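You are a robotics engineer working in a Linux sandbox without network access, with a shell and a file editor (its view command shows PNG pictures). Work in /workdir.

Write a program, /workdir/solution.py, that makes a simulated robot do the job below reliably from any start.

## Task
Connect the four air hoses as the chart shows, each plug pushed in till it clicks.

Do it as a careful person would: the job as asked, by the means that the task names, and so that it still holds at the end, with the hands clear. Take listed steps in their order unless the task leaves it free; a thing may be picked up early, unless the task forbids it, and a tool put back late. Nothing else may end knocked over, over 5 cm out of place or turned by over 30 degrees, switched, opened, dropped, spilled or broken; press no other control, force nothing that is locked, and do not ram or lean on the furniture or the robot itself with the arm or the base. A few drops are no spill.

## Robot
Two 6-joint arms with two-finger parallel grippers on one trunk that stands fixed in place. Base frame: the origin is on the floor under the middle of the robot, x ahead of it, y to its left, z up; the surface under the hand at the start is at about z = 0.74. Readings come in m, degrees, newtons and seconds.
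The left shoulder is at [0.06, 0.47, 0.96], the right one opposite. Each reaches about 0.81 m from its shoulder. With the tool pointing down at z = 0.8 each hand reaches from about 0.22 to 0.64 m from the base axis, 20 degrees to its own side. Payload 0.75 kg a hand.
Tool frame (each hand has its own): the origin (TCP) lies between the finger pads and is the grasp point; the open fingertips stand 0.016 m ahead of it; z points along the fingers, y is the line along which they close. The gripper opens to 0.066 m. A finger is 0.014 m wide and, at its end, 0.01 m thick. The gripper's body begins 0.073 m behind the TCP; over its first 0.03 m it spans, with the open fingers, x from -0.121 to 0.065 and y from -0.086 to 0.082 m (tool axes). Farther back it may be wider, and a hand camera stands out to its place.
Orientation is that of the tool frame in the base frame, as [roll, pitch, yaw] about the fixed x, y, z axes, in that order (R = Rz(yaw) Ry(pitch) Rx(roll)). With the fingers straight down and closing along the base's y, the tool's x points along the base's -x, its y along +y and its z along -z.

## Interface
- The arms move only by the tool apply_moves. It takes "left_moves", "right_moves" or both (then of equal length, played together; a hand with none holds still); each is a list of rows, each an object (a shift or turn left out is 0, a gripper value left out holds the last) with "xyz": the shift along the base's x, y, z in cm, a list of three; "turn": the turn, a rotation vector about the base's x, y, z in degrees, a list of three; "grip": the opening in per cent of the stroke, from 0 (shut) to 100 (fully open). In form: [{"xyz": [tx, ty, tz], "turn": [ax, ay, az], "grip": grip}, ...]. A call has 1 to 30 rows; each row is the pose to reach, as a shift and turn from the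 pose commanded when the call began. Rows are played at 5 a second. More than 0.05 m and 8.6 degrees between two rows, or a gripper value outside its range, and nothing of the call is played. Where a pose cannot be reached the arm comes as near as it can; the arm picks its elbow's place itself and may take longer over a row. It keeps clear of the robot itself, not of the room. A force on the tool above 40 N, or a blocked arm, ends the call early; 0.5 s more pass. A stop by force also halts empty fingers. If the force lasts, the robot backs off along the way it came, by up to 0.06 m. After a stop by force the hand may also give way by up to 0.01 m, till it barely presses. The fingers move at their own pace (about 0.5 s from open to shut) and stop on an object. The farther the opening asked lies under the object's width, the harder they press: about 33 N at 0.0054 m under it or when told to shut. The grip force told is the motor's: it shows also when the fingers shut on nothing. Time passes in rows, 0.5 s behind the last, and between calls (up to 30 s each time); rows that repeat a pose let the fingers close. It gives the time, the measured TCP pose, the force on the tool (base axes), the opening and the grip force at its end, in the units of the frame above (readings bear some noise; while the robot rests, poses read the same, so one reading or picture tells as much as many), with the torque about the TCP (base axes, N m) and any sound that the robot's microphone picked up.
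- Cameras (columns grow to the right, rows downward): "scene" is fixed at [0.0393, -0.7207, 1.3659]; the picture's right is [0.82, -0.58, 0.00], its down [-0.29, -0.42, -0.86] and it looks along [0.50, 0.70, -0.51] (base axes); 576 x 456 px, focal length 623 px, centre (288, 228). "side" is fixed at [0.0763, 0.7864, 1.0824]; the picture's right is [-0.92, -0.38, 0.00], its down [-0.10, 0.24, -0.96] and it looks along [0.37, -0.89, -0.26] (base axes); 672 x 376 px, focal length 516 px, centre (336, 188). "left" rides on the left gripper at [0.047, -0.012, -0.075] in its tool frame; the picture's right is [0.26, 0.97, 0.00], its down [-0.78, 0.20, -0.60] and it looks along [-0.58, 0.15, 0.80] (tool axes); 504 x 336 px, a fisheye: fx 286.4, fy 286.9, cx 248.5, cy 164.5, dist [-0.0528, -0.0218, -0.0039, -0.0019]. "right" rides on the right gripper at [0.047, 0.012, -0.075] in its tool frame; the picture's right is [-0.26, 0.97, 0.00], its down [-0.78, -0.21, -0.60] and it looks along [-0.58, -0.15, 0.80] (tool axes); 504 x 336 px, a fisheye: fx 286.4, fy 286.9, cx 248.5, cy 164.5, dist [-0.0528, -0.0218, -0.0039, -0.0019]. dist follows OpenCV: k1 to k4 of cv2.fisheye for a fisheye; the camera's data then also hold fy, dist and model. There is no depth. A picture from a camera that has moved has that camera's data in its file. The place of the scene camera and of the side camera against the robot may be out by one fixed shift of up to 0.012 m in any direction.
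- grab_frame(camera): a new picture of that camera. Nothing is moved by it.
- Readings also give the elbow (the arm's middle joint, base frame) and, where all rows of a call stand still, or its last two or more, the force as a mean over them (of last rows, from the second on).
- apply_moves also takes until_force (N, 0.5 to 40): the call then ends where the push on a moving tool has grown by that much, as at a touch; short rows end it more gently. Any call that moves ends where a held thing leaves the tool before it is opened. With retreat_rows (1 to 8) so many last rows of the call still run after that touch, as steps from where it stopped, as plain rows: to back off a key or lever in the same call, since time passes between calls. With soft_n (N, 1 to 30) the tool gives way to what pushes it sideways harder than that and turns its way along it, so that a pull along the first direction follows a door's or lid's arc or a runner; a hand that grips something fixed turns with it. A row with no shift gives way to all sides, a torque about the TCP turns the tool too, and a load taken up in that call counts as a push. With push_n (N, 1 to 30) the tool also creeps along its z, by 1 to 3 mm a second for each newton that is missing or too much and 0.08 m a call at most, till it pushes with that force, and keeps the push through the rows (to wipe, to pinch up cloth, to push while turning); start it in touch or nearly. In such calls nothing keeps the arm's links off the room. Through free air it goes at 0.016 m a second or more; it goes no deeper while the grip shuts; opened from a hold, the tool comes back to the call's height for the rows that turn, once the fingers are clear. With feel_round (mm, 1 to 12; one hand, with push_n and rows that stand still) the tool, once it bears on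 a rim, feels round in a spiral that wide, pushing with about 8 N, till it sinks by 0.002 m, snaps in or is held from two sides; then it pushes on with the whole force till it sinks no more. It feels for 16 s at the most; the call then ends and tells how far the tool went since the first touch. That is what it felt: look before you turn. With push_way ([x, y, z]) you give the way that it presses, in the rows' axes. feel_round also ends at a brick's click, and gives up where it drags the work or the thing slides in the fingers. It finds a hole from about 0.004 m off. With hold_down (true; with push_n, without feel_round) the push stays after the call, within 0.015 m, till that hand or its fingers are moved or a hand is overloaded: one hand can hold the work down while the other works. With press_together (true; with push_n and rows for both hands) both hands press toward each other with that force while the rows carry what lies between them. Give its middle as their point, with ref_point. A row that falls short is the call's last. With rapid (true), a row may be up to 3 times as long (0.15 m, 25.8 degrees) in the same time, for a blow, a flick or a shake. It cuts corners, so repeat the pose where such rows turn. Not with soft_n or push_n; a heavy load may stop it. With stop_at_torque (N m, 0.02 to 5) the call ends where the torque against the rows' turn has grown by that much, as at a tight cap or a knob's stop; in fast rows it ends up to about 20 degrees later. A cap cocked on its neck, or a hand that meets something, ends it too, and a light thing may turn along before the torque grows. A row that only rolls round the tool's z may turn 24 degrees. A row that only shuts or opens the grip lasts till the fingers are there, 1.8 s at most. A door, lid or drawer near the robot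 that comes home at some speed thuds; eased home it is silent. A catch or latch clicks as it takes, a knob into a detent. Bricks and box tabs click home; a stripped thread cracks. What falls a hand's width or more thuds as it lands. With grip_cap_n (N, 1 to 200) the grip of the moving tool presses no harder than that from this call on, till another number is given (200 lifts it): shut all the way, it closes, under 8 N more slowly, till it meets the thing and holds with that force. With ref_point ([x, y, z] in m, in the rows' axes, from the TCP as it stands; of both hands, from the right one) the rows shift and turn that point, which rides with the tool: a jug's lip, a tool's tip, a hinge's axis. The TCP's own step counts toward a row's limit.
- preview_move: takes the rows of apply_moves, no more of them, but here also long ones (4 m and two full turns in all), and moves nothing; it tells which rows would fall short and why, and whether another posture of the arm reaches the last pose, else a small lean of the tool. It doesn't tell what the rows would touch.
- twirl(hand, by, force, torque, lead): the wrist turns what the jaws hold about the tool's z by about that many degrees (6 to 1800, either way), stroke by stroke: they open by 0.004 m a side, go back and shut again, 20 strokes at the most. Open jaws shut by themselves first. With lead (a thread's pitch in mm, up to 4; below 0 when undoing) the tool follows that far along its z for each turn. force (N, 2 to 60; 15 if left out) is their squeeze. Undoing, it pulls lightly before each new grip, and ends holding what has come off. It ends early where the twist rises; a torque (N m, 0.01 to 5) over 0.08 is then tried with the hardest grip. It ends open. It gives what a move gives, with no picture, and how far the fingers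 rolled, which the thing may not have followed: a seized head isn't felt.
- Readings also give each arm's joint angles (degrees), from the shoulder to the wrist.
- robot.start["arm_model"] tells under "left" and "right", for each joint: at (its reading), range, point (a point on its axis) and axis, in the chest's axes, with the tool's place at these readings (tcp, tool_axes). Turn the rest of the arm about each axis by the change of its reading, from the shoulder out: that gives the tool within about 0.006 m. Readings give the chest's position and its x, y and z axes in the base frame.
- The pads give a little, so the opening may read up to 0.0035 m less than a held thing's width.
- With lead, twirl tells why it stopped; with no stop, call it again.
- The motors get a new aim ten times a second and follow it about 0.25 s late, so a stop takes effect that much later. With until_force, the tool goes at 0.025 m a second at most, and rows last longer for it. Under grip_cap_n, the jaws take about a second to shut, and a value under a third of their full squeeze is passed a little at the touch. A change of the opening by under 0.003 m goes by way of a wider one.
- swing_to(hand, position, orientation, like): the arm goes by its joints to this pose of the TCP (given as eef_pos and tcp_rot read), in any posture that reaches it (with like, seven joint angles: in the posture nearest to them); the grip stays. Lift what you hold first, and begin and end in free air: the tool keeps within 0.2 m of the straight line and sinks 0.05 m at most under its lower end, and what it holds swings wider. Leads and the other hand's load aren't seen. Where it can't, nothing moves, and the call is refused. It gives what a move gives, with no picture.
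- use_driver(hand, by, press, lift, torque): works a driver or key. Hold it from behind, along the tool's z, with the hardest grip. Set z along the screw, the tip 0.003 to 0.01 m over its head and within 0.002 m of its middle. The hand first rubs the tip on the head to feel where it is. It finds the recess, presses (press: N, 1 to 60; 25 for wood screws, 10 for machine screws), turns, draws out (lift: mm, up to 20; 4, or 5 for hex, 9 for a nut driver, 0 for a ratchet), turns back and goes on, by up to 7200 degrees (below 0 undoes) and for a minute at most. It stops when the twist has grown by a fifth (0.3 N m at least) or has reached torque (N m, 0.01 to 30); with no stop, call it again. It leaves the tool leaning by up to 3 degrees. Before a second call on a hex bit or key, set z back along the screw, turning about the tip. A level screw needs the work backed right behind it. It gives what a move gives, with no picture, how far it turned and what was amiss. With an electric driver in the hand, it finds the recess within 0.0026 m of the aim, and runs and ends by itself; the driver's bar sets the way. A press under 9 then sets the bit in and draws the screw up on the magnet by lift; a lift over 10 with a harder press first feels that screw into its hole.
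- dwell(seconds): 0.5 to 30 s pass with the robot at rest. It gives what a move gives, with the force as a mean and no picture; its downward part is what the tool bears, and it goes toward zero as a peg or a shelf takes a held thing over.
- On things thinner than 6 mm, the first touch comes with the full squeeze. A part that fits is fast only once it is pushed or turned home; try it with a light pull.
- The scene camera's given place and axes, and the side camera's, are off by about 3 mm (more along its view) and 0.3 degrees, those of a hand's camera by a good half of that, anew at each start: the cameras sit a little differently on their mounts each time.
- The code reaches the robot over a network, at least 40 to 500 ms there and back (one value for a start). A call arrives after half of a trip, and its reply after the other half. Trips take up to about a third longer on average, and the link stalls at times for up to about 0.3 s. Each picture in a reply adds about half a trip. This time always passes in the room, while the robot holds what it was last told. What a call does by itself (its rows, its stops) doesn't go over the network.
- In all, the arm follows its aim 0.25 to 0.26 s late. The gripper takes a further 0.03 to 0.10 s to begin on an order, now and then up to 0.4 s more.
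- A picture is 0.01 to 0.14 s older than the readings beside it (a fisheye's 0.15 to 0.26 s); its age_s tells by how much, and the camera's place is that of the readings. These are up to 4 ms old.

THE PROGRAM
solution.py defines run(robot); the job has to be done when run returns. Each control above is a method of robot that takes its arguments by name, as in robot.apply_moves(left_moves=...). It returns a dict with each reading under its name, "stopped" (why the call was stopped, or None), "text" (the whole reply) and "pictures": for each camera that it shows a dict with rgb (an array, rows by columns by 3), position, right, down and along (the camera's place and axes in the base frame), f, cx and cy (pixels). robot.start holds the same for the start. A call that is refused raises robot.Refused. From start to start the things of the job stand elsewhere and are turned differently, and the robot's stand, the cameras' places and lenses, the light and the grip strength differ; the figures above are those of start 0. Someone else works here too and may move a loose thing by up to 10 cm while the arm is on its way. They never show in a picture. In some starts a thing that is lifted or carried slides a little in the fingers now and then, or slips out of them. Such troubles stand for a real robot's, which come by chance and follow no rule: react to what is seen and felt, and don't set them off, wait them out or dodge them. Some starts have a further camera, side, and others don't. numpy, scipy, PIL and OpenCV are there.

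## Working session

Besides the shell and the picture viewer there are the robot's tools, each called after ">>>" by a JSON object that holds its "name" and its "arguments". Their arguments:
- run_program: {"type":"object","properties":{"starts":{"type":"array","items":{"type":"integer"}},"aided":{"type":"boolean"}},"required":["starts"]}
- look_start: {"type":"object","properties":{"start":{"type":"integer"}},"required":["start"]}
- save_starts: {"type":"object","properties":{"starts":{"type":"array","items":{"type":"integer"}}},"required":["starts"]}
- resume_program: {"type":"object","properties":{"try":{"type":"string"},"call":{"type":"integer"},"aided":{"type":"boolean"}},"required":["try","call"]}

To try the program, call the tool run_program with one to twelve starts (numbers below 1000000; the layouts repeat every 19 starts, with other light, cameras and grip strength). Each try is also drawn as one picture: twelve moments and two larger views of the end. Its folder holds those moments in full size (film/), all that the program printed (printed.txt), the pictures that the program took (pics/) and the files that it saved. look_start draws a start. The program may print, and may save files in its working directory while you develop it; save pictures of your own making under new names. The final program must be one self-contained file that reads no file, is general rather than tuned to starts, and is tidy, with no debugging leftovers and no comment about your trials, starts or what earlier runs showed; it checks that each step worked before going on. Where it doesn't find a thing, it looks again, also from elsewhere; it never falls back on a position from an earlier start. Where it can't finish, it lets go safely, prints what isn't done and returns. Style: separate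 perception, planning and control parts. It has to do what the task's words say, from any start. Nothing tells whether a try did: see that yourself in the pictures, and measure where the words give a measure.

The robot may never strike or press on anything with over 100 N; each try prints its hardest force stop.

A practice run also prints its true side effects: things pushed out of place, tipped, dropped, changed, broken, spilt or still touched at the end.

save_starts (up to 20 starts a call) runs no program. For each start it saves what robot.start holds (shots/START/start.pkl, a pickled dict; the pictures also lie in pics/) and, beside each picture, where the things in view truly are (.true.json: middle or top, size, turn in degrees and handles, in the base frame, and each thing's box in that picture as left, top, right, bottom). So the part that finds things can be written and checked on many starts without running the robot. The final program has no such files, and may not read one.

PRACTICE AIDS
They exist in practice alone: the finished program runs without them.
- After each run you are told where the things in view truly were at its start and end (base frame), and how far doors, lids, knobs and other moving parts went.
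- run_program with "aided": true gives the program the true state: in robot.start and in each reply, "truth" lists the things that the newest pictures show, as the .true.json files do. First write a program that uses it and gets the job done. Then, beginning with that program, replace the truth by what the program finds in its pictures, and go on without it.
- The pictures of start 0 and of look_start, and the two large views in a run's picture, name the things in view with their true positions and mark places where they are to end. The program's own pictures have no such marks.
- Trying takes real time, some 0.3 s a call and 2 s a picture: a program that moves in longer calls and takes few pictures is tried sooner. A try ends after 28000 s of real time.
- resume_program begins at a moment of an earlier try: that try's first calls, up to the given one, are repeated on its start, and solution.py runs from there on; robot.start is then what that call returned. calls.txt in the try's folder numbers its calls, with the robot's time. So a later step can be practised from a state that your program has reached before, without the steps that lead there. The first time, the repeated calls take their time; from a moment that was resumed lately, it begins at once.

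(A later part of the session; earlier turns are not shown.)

>>> {"name": "run_program", "arguments": {"starts": [0,1,5,9,16,17], "aided": true}}

```text
start 0: the program ran to its end; ended at 588 s after 328 calls; force stops 0; side effects: none; picture: runs/011_start0/film.png
truly, at the start (base frame, m): blue air hose middle [0.273, 0.272, 0.743]; blue hose plug middle [0.27, 0.139, 0.748], turned 14.0 degrees; blue hose plug middle [0.325, 0.15, 0.748], turned 14.0 degrees; yellow air hose middle [0.351, -0.194, 0.743]; yellow hose plug middle [0.321, -0.065, 0.748], turned 4.0 degrees; yellow hose plug middle [0.377, -0.064, 0.748], turned 4.0 degrees; red air hose middle [0.458, 0.248, 0.743]; red hose plug middle [0.392, 0.139, 0.748], turned -26.0 degrees; red hose plug middle [0.442, 0.112, 0.748], turned -25.0 degrees; green air hose middle [0.467, -0.31, 0.743]; green hose plug middle [0.418, -0.189, 0.748], turned 16.0 degrees; green hose plug middle [0.472, -0.175, 0.748], turned 17.0 degrees
truly, at the end (base frame, m): blue air hose middle [0.391, 0.131, 0.76]; blue hose plug middle [0.494, -0.022, 0.78], turned -103.0 degrees; blue hose plug middle [0.494, 0.285, 0.78], turned -136.0 degrees; yellow air hose middle [0.378, -0.057, 0.758]; yellow hose plug middle [0.494, 0.066, 0.78], turned 90.0 degrees; yellow hose plug middle [0.494, -0.172, 0.78], turned 4.0 degrees; red air hose middle [0.379, 0.047, 0.757]; red hose plug middle [0.494, -0.066, 0.78], turned 93.0 degrees; red hose plug middle [0.494, 0.172, 0.78], turned -132.0 degrees; green air hose middle [0.392, -0.129, 0.76]; green hose plug middle [0.494, 0.022, 0.78], turned 81.0 degrees; green hose plug middle [0.494, -0.285, 0.78], turned 47.0 degrees
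chart#34 g7R lay g7R click r1L lay r1L click y6R click g3R click r5L click b0L click y2R NOCLICK #250 press_seated (2, 'yellow', np.float64(0.011012940284712613)) click b4L #267 Setback: the left arm didn't get where it should. #269 Setback: the left arm didn't get where it should. b4L #277 Setback: the left arm didn't get where it should. #279 Setback: the left arm didn't get where it should. b4L #287 Setback: the left arm didn't get where it should. #289 Setback: the left arm didn't get where it should. b4L click inspect t=588

start 1: the program ran to its end; ended at 594 s after 357 calls; force stops 0; side effects: none; picture: runs/011_start1/film.png
truly, at the start (base frame, m): blue air hose middle [0.261, 0.292, 0.743]; blue hose plug middle [0.286, 0.161, 0.748], turned 26.0 degrees; blue hose plug middle [0.338, 0.183, 0.748], turned 26.0 degrees; yellow air hose middle [0.375, -0.081, 0.743]; yellow hose plug middle [0.366, 0.05, 0.748], turned -1.0 degrees; yellow hose plug middle [0.422, 0.046, 0.748], turned -1.0 degrees; red air hose middle [0.426, 0.365, 0.743]; red hose plug middle [0.4, 0.234, 0.748], turned 4.0 degrees; red hose plug middle [0.456, 0.235, 0.748], turned 4.0 degrees; green air hose middle [0.44, -0.215, 0.743]; green hose plug middle [0.417, -0.084, 0.748], turned 0.0 degrees; green hose plug middle [0.473, -0.086, 0.748], turned 0.0 degrees
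truly, at the end (base frame, m): blue air hose middle [0.392, 0.229, 0.761]; blue hose plug middle [0.494, 0.078, 0.78], turned -133.0 degrees; blue hose plug middle [0.494, 0.385, 0.78], turned 87.0 degrees; yellow air hose middle [0.379, 0.046, 0.755]; yellow hose plug middle [0.494, 0.166, 0.78], turned 11.0 degrees; yellow hose plug middle [0.493, -0.072, 0.78], turned 40.0 degrees; red air hose middle [0.378, 0.153, 0.758]; red hose plug middle [0.494, 0.034, 0.78], turned -176.0 degrees; red hose plug middle [0.494, 0.272, 0.78], turned -157.0 degrees; green air hose middle [0.397, -0.031, 0.761]; green hose plug middle [0.493, 0.123, 0.78], turned -107.0 degrees; green hose plug middle [0.494, -0.185, 0.78], turned 85.0 degrees
chart#35 g7R click r1L lay r1L click y6R lay y6R click b0L click r5L miss click b4L click g3R lay g3L click y2L #291 Setback: the yellow plug doesn't stay where it is seen. y2L #302 Setback: the fingers closed to 0.1 mm, not on the yellow plug alone. y2L lay y2L click inspect t=594

start 5: the program ran to its end; ended at 536 s after 311 calls; force stops 0; side effects: none; picture: runs/011_start5/film.png
truly, at the start (base frame, m): blue air hose middle [0.259, 0.203, 0.743]; blue hose plug middle [0.32, 0.085, 0.748], turned 43.0 degrees; blue hose plug middle [0.363, 0.12, 0.748], turned 43.0 degrees; yellow air hose middle [0.258, -0.265, 0.743]; yellow hose plug middle [0.292, -0.136, 0.748], turned -24.0 degrees; yellow hose plug middle [0.342, -0.162, 0.748], turned -24.0 degrees; red air hose middle [0.472, 0.3, 0.743]; red hose plug middle [0.427, 0.186, 0.748], turned -22.0 degrees; red hose plug middle [0.478, 0.163, 0.748], turned -21.0 degrees; green air hose middle [0.388, -0.215, 0.743]; green hose plug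 middle [0.394, -0.082, 0.748], turned -12.0 degrees; green hose plug middle [0.449, -0.097, 0.748], turned -12.0 degrees
truly, at the end (base frame, m): blue air hose middle [0.394, 0.169, 0.76]; blue hose plug middle [0.494, 0.028, 0.78], turned 160.0 degrees; blue hose plug middle [0.494, 0.335, 0.78], turned 157.0 degrees; yellow air hose middle [0.382, -0.011, 0.755]; yellow hose plug middle [0.494, 0.116, 0.78], turned 63.0 degrees; yellow hose plug middle [0.493, -0.122, 0.78], turned -36.0 degrees; red air hose middle [0.387, 0.121, 0.755]; red hose plug middle [0.494, -0.016, 0.78], turned 93.0 degrees; red hose plug middle [0.494, 0.222, 0.78], turned 162.0 degrees; green air hose middle [0.393, -0.082, 0.758]; green hose plug middle [0.494, 0.072, 0.78], turned 93.0 degrees; green hose plug middle [0.494, -0.235, 0.78], turned -102.0 degrees
chart#39 r1L lay r1L click b0L click y6R click g7R #142 Setback: the right arm: stopped in row 5 (right hand): the held thing left the tool; the commanded pose is now g7R #157 Setback: the right arm: stopped in row 5 (right hand): the held thing left the tool; the commanded pose is now g3R click g7R click b4L click y2R lay y2L click r5L click inspect t=536

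start 9: the program ran to its end; ended at 784 s after 441 calls; force stops 0; side effects: none; picture: runs/011_start9/film.png
truly, at the start (base frame, m): blue air hose middle [0.378, 0.158, 0.746]; blue hose plug middle [0.349, 0.046, 0.748], turned -23.0 degrees; blue hose plug middle [0.4, 0.022, 0.748], turned -22.0 degrees; yellow air hose middle [0.46, -0.179, 0.743]; yellow hose plug middle [0.412, -0.054, 0.748], turned 12.0 degrees; yellow hose plug middle [0.468, -0.046, 0.748], turned 12.0 degrees; red air hose middle [0.39, 0.224, 0.743]; red hose plug middle [0.411, 0.093, 0.748], turned 29.0 degrees; red hose plug middle [0.463, 0.113, 0.748], turned 24.0 degrees; green air hose middle [0.511, -0.258, 0.744]; green hose plug middle [0.464, -0.141, 0.748], turned 22.0 degrees; green hose plug middle [0.517, -0.122, 0.748], turned 23.0 degrees
truly, at the end (base frame, m): blue air hose middle [0.446, 0.121, 0.763]; blue hose plug middle [0.544, -0.022, 0.78], turned 95.0 degrees; blue hose plug middle [0.544, 0.285, 0.78], turned -164.0 degrees; yellow air hose middle [0.434, -0.072, 0.759]; yellow hose plug middle [0.544, 0.066, 0.78], turned -14.0 degrees; yellow hose plug middle [0.544, -0.172, 0.78], turned 5.0 degrees; red air hose middle [0.456, 0.024, 0.786]; red hose plug middle [0.544, -0.066, 0.78], turned -117.0 degrees; red hose plug middle [0.544, 0.172, 0.78], turned -97.0 degrees; green air hose middle [0.443, -0.122, 0.762]; green hose plug middle [0.544, 0.022, 0.78], turned 89.0 degrees; green hose plug middle [0.544, -0.285, 0.78], turned 85.0 degrees
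chart#44 b0L click r1L click y6R lay y6R click g7R #159 Setback: the right arm: stopped in row 4 (right hand): the held thing left the tool; the commanded pose is now g7R #173 Setback: the fingers closed to 0.2 mm, not on the green plug alone. g7R #190 Setback: the fingers closed to 0.0 mm, not on the green plug alone. g7R #203 Setback: the fingers closed to 0.0 mm, not on the green plug alone. g7R #214 Setback: the green plug doesn't stay where it is seen. g7R #225 Setback: the green plug doesn't stay where it is seen. g3R lay g3R miss click y2R lay y2L click r5L lay r5R click g7R click inspect b4L click inspect t=784

start 16: the program ran to its end; ended at 616 s after 344 calls; force stops 1, the hardest at 46 N; side effects: none; picture: runs/011_start16/film.png
truly, at the start (base frame, m): blue air hose middle [0.426, 0.119, 0.743]; blue hose plug middle [0.348, 0.011, 0.748], turned -20.0 degrees; blue hose plug middle [0.399, -0.011, 0.748], turned -20.0 degrees; yellow air hose middle [0.356, -0.241, 0.743]; yellow hose plug middle [0.279, -0.133, 0.748], turned 27.0 degrees; yellow hose plug middle [0.33, -0.11, 0.748], turned 27.0 degrees; red air hose middle [0.463, 0.226, 0.744]; red hose plug middle [0.419, 0.1, 0.748], turned -20.0 degrees; red hose plug middle [0.475, 0.094, 0.748], turned -17.0 degrees; green air hose middle [0.455, -0.339, 0.743]; green hose plug middle [0.408, -0.219, 0.748], turned 18.0 degrees; green hose plug middle [0.462, -0.204, 0.748], turned 18.0 degrees
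truly, at the end (base frame, m): blue air hose middle [0.395, 0.078, 0.767]; blue hose plug middle [0.494, -0.072, 0.78], turned -89.0 degrees; blue hose plug middle [0.494, 0.235, 0.78], turned -129.0 degrees; yellow air hose middle [0.378, -0.105, 0.76]; yellow hose plug middle [0.494, 0.016, 0.78], turned 162.0 degrees; yellow hose plug middle [0.494, -0.222, 0.78], turned -178.0 degrees; red air hose middle [0.401, 0.019, 0.763]; red hose plug middle [0.494, -0.116, 0.78], turned 161.0 degrees; red hose plug middle [0.494, 0.122, 0.78], turned 90.0 degrees; green air hose middle [0.392, -0.179, 0.759]; green hose plug middle [0.494, -0.028, 0.78], turned -179.0 degrees; green hose plug middle [0.493, -0.335, 0.78], turned -19.0 degrees
chart#42 g7R lay g7R miss click r1L lay #111 Setback: there is no clear way for the left hand. lay #112 Setback: the left arm: stopped in row 4 (left hand): the force on the tool passed its limit at 46 N (the readi b0L click r1L lay r1L click y6R click b4L click r5L lay r5R click g3R miss click y2R click inspect t=616

start 17: the program ran to its end; ended at 586 s after 342 calls; force stops 1, the hardest at 40 N; side effects: none; picture: runs/011_start17/film.png
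truly, at the start (base frame, m): blue air hose middle [0.279, 0.234, 0.741]; blue hose plug middle [0.317, 0.107, 0.748], turned 28.0 degrees; blue hose plug middle [0.366, 0.134, 0.748], turned 43.0 degrees; yellow air hose middle [0.299, -0.322, 0.743]; yellow hose plug middle [0.329, -0.192, 0.748], turned -32.0 degrees; yellow hose plug middle [0.38, -0.216, 0.748], turned -23.0 degrees; red air hose middle [0.509, 0.308, 0.743]; red hose plug middle [0.465, 0.182, 0.748], turned -4.0 degrees; red hose plug middle [0.52, 0.175, 0.748], turned -4.0 degrees; green air hose middle [0.318, -0.171, 0.743]; green hose plug middle [0.35, -0.042, 0.748], turned -23.0 degrees; green hose plug middle [0.4, -0.067, 0.748], turned -23.0 degrees
truly, at the end (base frame, m): blue air hose middle [0.441, 0.131, 0.761]; blue hose plug middle [0.544, -0.022, 0.78], turned 97.0 degrees; blue hose plug middle [0.544, 0.285, 0.78], turned 177.0 degrees; yellow air hose middle [0.434, -0.071, 0.759]; yellow hose plug middle [0.544, 0.066, 0.78], turned 90.0 degrees; yellow hose plug middle [0.544, -0.172, 0.78], turned -50.0 degrees; red air hose middle [0.428, 0.052, 0.757]; red hose plug middle [0.544, -0.066, 0.78], turned -116.0 degrees; red hose plug middle [0.544, 0.172, 0.78], turned 61.0 degrees; green air hose middle [0.443, -0.123, 0.761]; green hose plug middle [0.544, 0.022, 0.78], turned 89.0 degrees; green hose plug middle [0.544, -0.285, 0.78], turned -85.0 degrees
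chart#41 r1L lay r1L lay r1L click y6R miss click g7R click r5L lay r5R click b0L click g3R miss miss click y2R #274 Setback: the fingers closed to 2.4 mm, not on the yellow plug alone. y2R click b4L NOCLICK #323 press_seated (4, 'blue', np.float64(0.010692125929713067)) click inspect t=586
```

View /workdir/runs/011_start9/film.png

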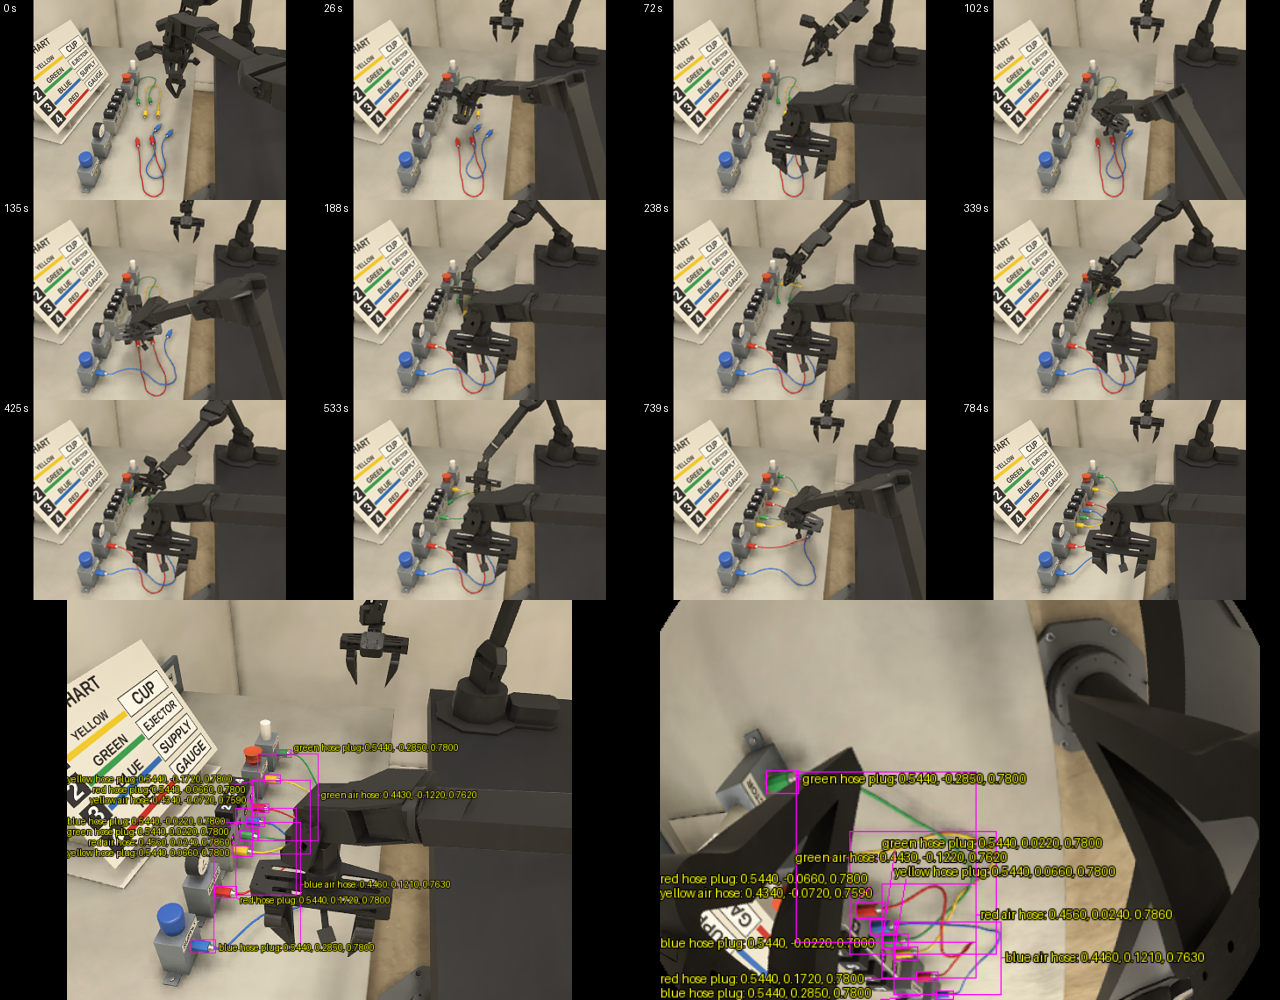

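```bash
cd /workdir; cat > seg.sh <<'E'
#!/bin/bash
# seg.sh RUN from to : log lines between call numbers
awk -v a=$2 -v b=$3 '{ if (match($0,/#[0-9]+/)) n=substr($0,RSTART+1,RLENGTH-1)+0; if (n>=a && n<=b) print }' runs/$1/log.txt | grep -v "${4:- locate }" | sed 's/bias \[[^]]*\] //; s/  */ /g' | cut -c1-${W:-190}
E
chmod +x seg.sh; ./seg.sh 011_start0 238 272; grep -h cpu runs/011*/log.txt
```

```text
 #238 r t=423 [445.88 65.96 829.06] miss [ 0.8 -0.64 -0.97] F [ -9.3 -16.7 1.6] w 0.0154
 #239 r t=425 [445.54 66.3 789.68] miss [ 0.46 -0.3 -0.35] F [0.3 0.7 2.9] w 0.0154
 #240 held [ 0.87 -0.44 11.54] lean 28.4 yaw -0.7 firm True w 0.0154
 SIGHT (array([-27.37, -0.89, -0.74]), 16)
 #241 r t=427 [464.06 67.65 790.74] miss [-2.1 0.31 -0.39] F [ -9. -14.5 3.3] w 0.0154
 #242 held [ 0.73 -0.45 11.79] lean 27.7 yaw -0.6 firm True w 0.0154
 SIGHT (array([-7.84, 0.36, -0.86]), 16)
 #243 r t=429 [469.22 68.31 791.93] miss [-0.04 1.07 -0.01] F [-11.5 -19.8 2.9] w 0.0153
 #244 press 5 miss [-0.72 -0.09 -0.93] [-0.17 -0.06 -0.13] lack [-1.58 -0.22 -2.01 -0.1 0.52 -0.48] F [-18.2 -21.5 3.3] w 0.0153
 ENTER True [ 6.29 0.03 -0.86] nudge [0. 0.]
 #245 press 9 miss [-0.54 0.24 -1.09] [ 0.07 0.23 -0.1 ] lack [-2.66 -0.79 -0.96 -0.9 -0.54 -0.04] F [-20.9 -24.1 3.3] w 0.0153
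 #246 press 14 miss [-2.24 0.64 -1.01] [ 0.11 0.12 -0.06] lack [-4.24 -0.58 -1.62 -1.02 -0.51 -0.52] F [-25.6 -25.4 4.7] w 0.0153
 #247 press 0 miss [ 1.03 -0.31 -0.83] [ 0.07 -0.15 0.15] lack [ 0.01 -1.69 -0.46 0.17 -0.15 -0.35] F [ 3.3 5.5 -2. ] w 0.0153
 PUSH False [12.79 -0.42 -0.78]
 #248 grip 0.026 0.0264 F [12.9 18.6 -3.9] (0.4845 0.0673 0.7899) yaw 172.8 pitch -26.8
 #249 r t=440 [465.66 57.13 830.91] miss [2.01 1.01 2.71] F [12.7 20.8 -4.6] w 0.0264
 #250 PORTS {2: np.float64(11.0)}
!! press_seated (2, 'yellow', np.float64(0.011012940284712613))
 #251 r t=445 [ 340.03 -359.81 961.24] miss [0.08 0.18 1.24] F [1.3 0.9 3.7] w 0.0663
 #252 l t=449 [448.76 68. 846.68] miss [-2.11 -1. -0.7 ] F [-7.1 8.9 1.7] w 0.0299
 #253 l t=451 [472.63 70.4 808.1 ] miss [0.63 1.25 0.45] F [-7.9 10.2 3.2] w 0.0299
 #254 l t=453 [481.84 68.79 789.71] miss [ 0.46 -0.43 -0.28] F [-8.2 10.6 3.5] w 0.0299
 #255 grip 0 0.0164 F [-6.4 7.1 2.4] (0.4824 0.0686 0.7894) yaw -179.9 pitch -28.0
 #256 press 9 miss [ 1.06 -0.48 -0.74] [0.05 0.03 0.05] lack [-1.95 -0.71 -0.95 -1.01 -0.36 0.15] F [-11.3 7.3 1.7] w 0.0164
 #257 press 14 miss [-1.34 -0.29 -0.85] [-0.05 -0.07 0.22] lack [-3.27 -0.53 -1.7 -1.04 -0.42 -0.28] F [-18.7 12. 3.4] w 0.0164
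 #258 heard: snap
 #258 press 19 miss [ 1.07 0.25 -0.76] [ 0.09 -0.27 0.66] lack [-4.12 -0.69 -1.75 -1.33 -0.29 0.27] F [-19.4 9.9 0.9] w 0.0164
 #259 press 0 miss [ 1.05 -0.28 -0.46] [ 0.06 -0.07 0.05] lack [ 0.1 -1.43 -0.38 0.09 0.14 0.22] F [ 3.1 -2.3 -3.1] w 0.0164
 PUSH True [15.06 -0.33 -0.42]
 #260 grip 0.026 0.0264 F [ 2. -3. -3.] (0.4849 0.0691 0.7894) yaw -179.5 pitch -28.0
 #261 l t=463 [463.29 67.89 830.06] miss [-0.52 -1.02 0.88] F [ 9.2 -12.2 -5.9] w 0.0264
 #262 l t=467 [340.12 119.46 950.86] miss [ 0.09 -0.51 0.86] F [ 6.7 -10.1 -2. ] w 0.0658
 #263 plugs b4 0.269 0.144 0.748 -80 l2.5 
STEP #263 ('blue', '(0.2690 0.1441 0.7477) yaw -80.1 pitch 0.2', "(4, 'left', 0.031, 35, 0, 0) cost 0.3 crowd 0.0 direct 1")
 known b4 0.269 0.144 0.748 -80 l2.5 stale []
 #265 l t=476 [260.1 189.24 811.97] miss [-0.86 -0.48 1.27] F [ 5.5 -4.7 -4.9] w 0.0401
 #266 plugs b4 0.270 0.141 0.748 -79 l2.2 
 REGARD (4, 'left', 0.031, 35, 0, 0) cost 0.3 crowd 0.0 direct 1 (0.2697 0.1415 0.7484) yaw -79.4 pitch -0.4
!! Setback: the left arm didn't get where it should.
 #268 grip 0.026 0.0261 F [-4. 3.9 4.5] (0.2636 0.1735 0.7888) yaw 99.9 pitch -35.0
REFUSED swing_to it found no way there; nothing moved
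!! Setback: the left arm didn't get where it should.
 #271 l t=487 [240.83 120.11 979.83] miss [ 0.82 0.13 -0.16] F [-4.8 9.9 -3.1] w 0.066
 #272 plugs b4 0.271 0.143 0.748 -80 l2.5 
STEP #272 ('blue', '(0.2708 0.1435 0.7479) yaw -79.7 pitch 0.5', "(4, 'left', 0.024, 35, 0, 0) cost 0.9 crowd 0.0 direct 1")
 known b4 0.271 0.143 0.748 -80 l2.5 stale []
cpu {'route': 2, 'follow': 3, 'picture': 8, 'locate': 8, 'look': 35, '_take_best': 2, 'read_chart': 4, 'survey': 9, 'next_step': 9, '_regard': 17, 'grip': 0, 'look_at_held': 7, '_sight': 5, 'best_spot': 1, 'lay_down': 1, 'press': 1, '_enter': 1, '_push_home': 0, 'look_at_ports': 3, 'press_seated': 0, 'inspect': 2}
cpu {'route': 2, 'follow': 3, 'picture': 9, 'locate': 8, 'look': 37, '_take_best': 2, 'read_chart': 3, 'survey': 11, 'next_step': 9, '_regard': 18, 'grip': 0, 'look_at_held': 9, '_sight': 5, 'press': 1, '_enter': 1, '_push_home': 0, 'look_at_ports': 4, 'best_spot': 1, 'lay_down': 2, 'inspect': 2}
cpu {'route': 2, 'follow': 3, 'picture': 9, 'locate': 9, 'look': 42, '_take_best': 4, 'read_chart': 10, 'survey': 13, 'next_step': 14, '_regard': 25, 'grip': 0, 'look_at_held': 8, 'best_spot': 2, 'lay_down': 1, '_sight': 5, 'press': 1, '_enter': 1, '_push_home': 0, 'look_at_ports': 3, 'inspect': 2}
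cpu {'route': 2, 'follow': 3, 'picture': 9, 'locate': 9, 'look': 41, '_take_best': 6, 'read_chart': 14, 'survey': 10, 'next_step': 10, '_regard': 18, 'grip': 0, 'look_at_held': 9, 'best_spot': 3, 'lay_down': 1, '_sight': 6, 'press': 1, '_enter': 1, '_push_home': 0, 'look_at_ports': 3, 'press_seated': 0, 'inspect': 2}
cpu {'route': 2, 'follow': 3, 'picture': 8, 'locate': 8, 'look': 38, '_take_best': 4, 'read_chart': 9, 'survey': 9, 'next_step': 22, '_regard': 29, 'grip': 0, 'look_at_held': 7, 'best_spot': 1, 'lay_down': 1, '_sight': 4, 'press': 1, '_enter': 1, '_push_home': 0, 'look_at_ports': 3, 'inspect': 2}
cpu {'route': 3, 'follow': 4, 'picture': 12, 'locate': 10, 'look': 58, '_take_best': 8, 'read_chart': 18, 'survey': 18, 'next_step': 32, '_regard': 49, 'grip': 0, 'look_at_held': 9, '_sight': 5, 'press': 1, '_enter': 1, '_push_home': 0, 'look_at_ports': 4, 'best_spot': 3, 'lay_down': 2, 'inspect': 3}
```

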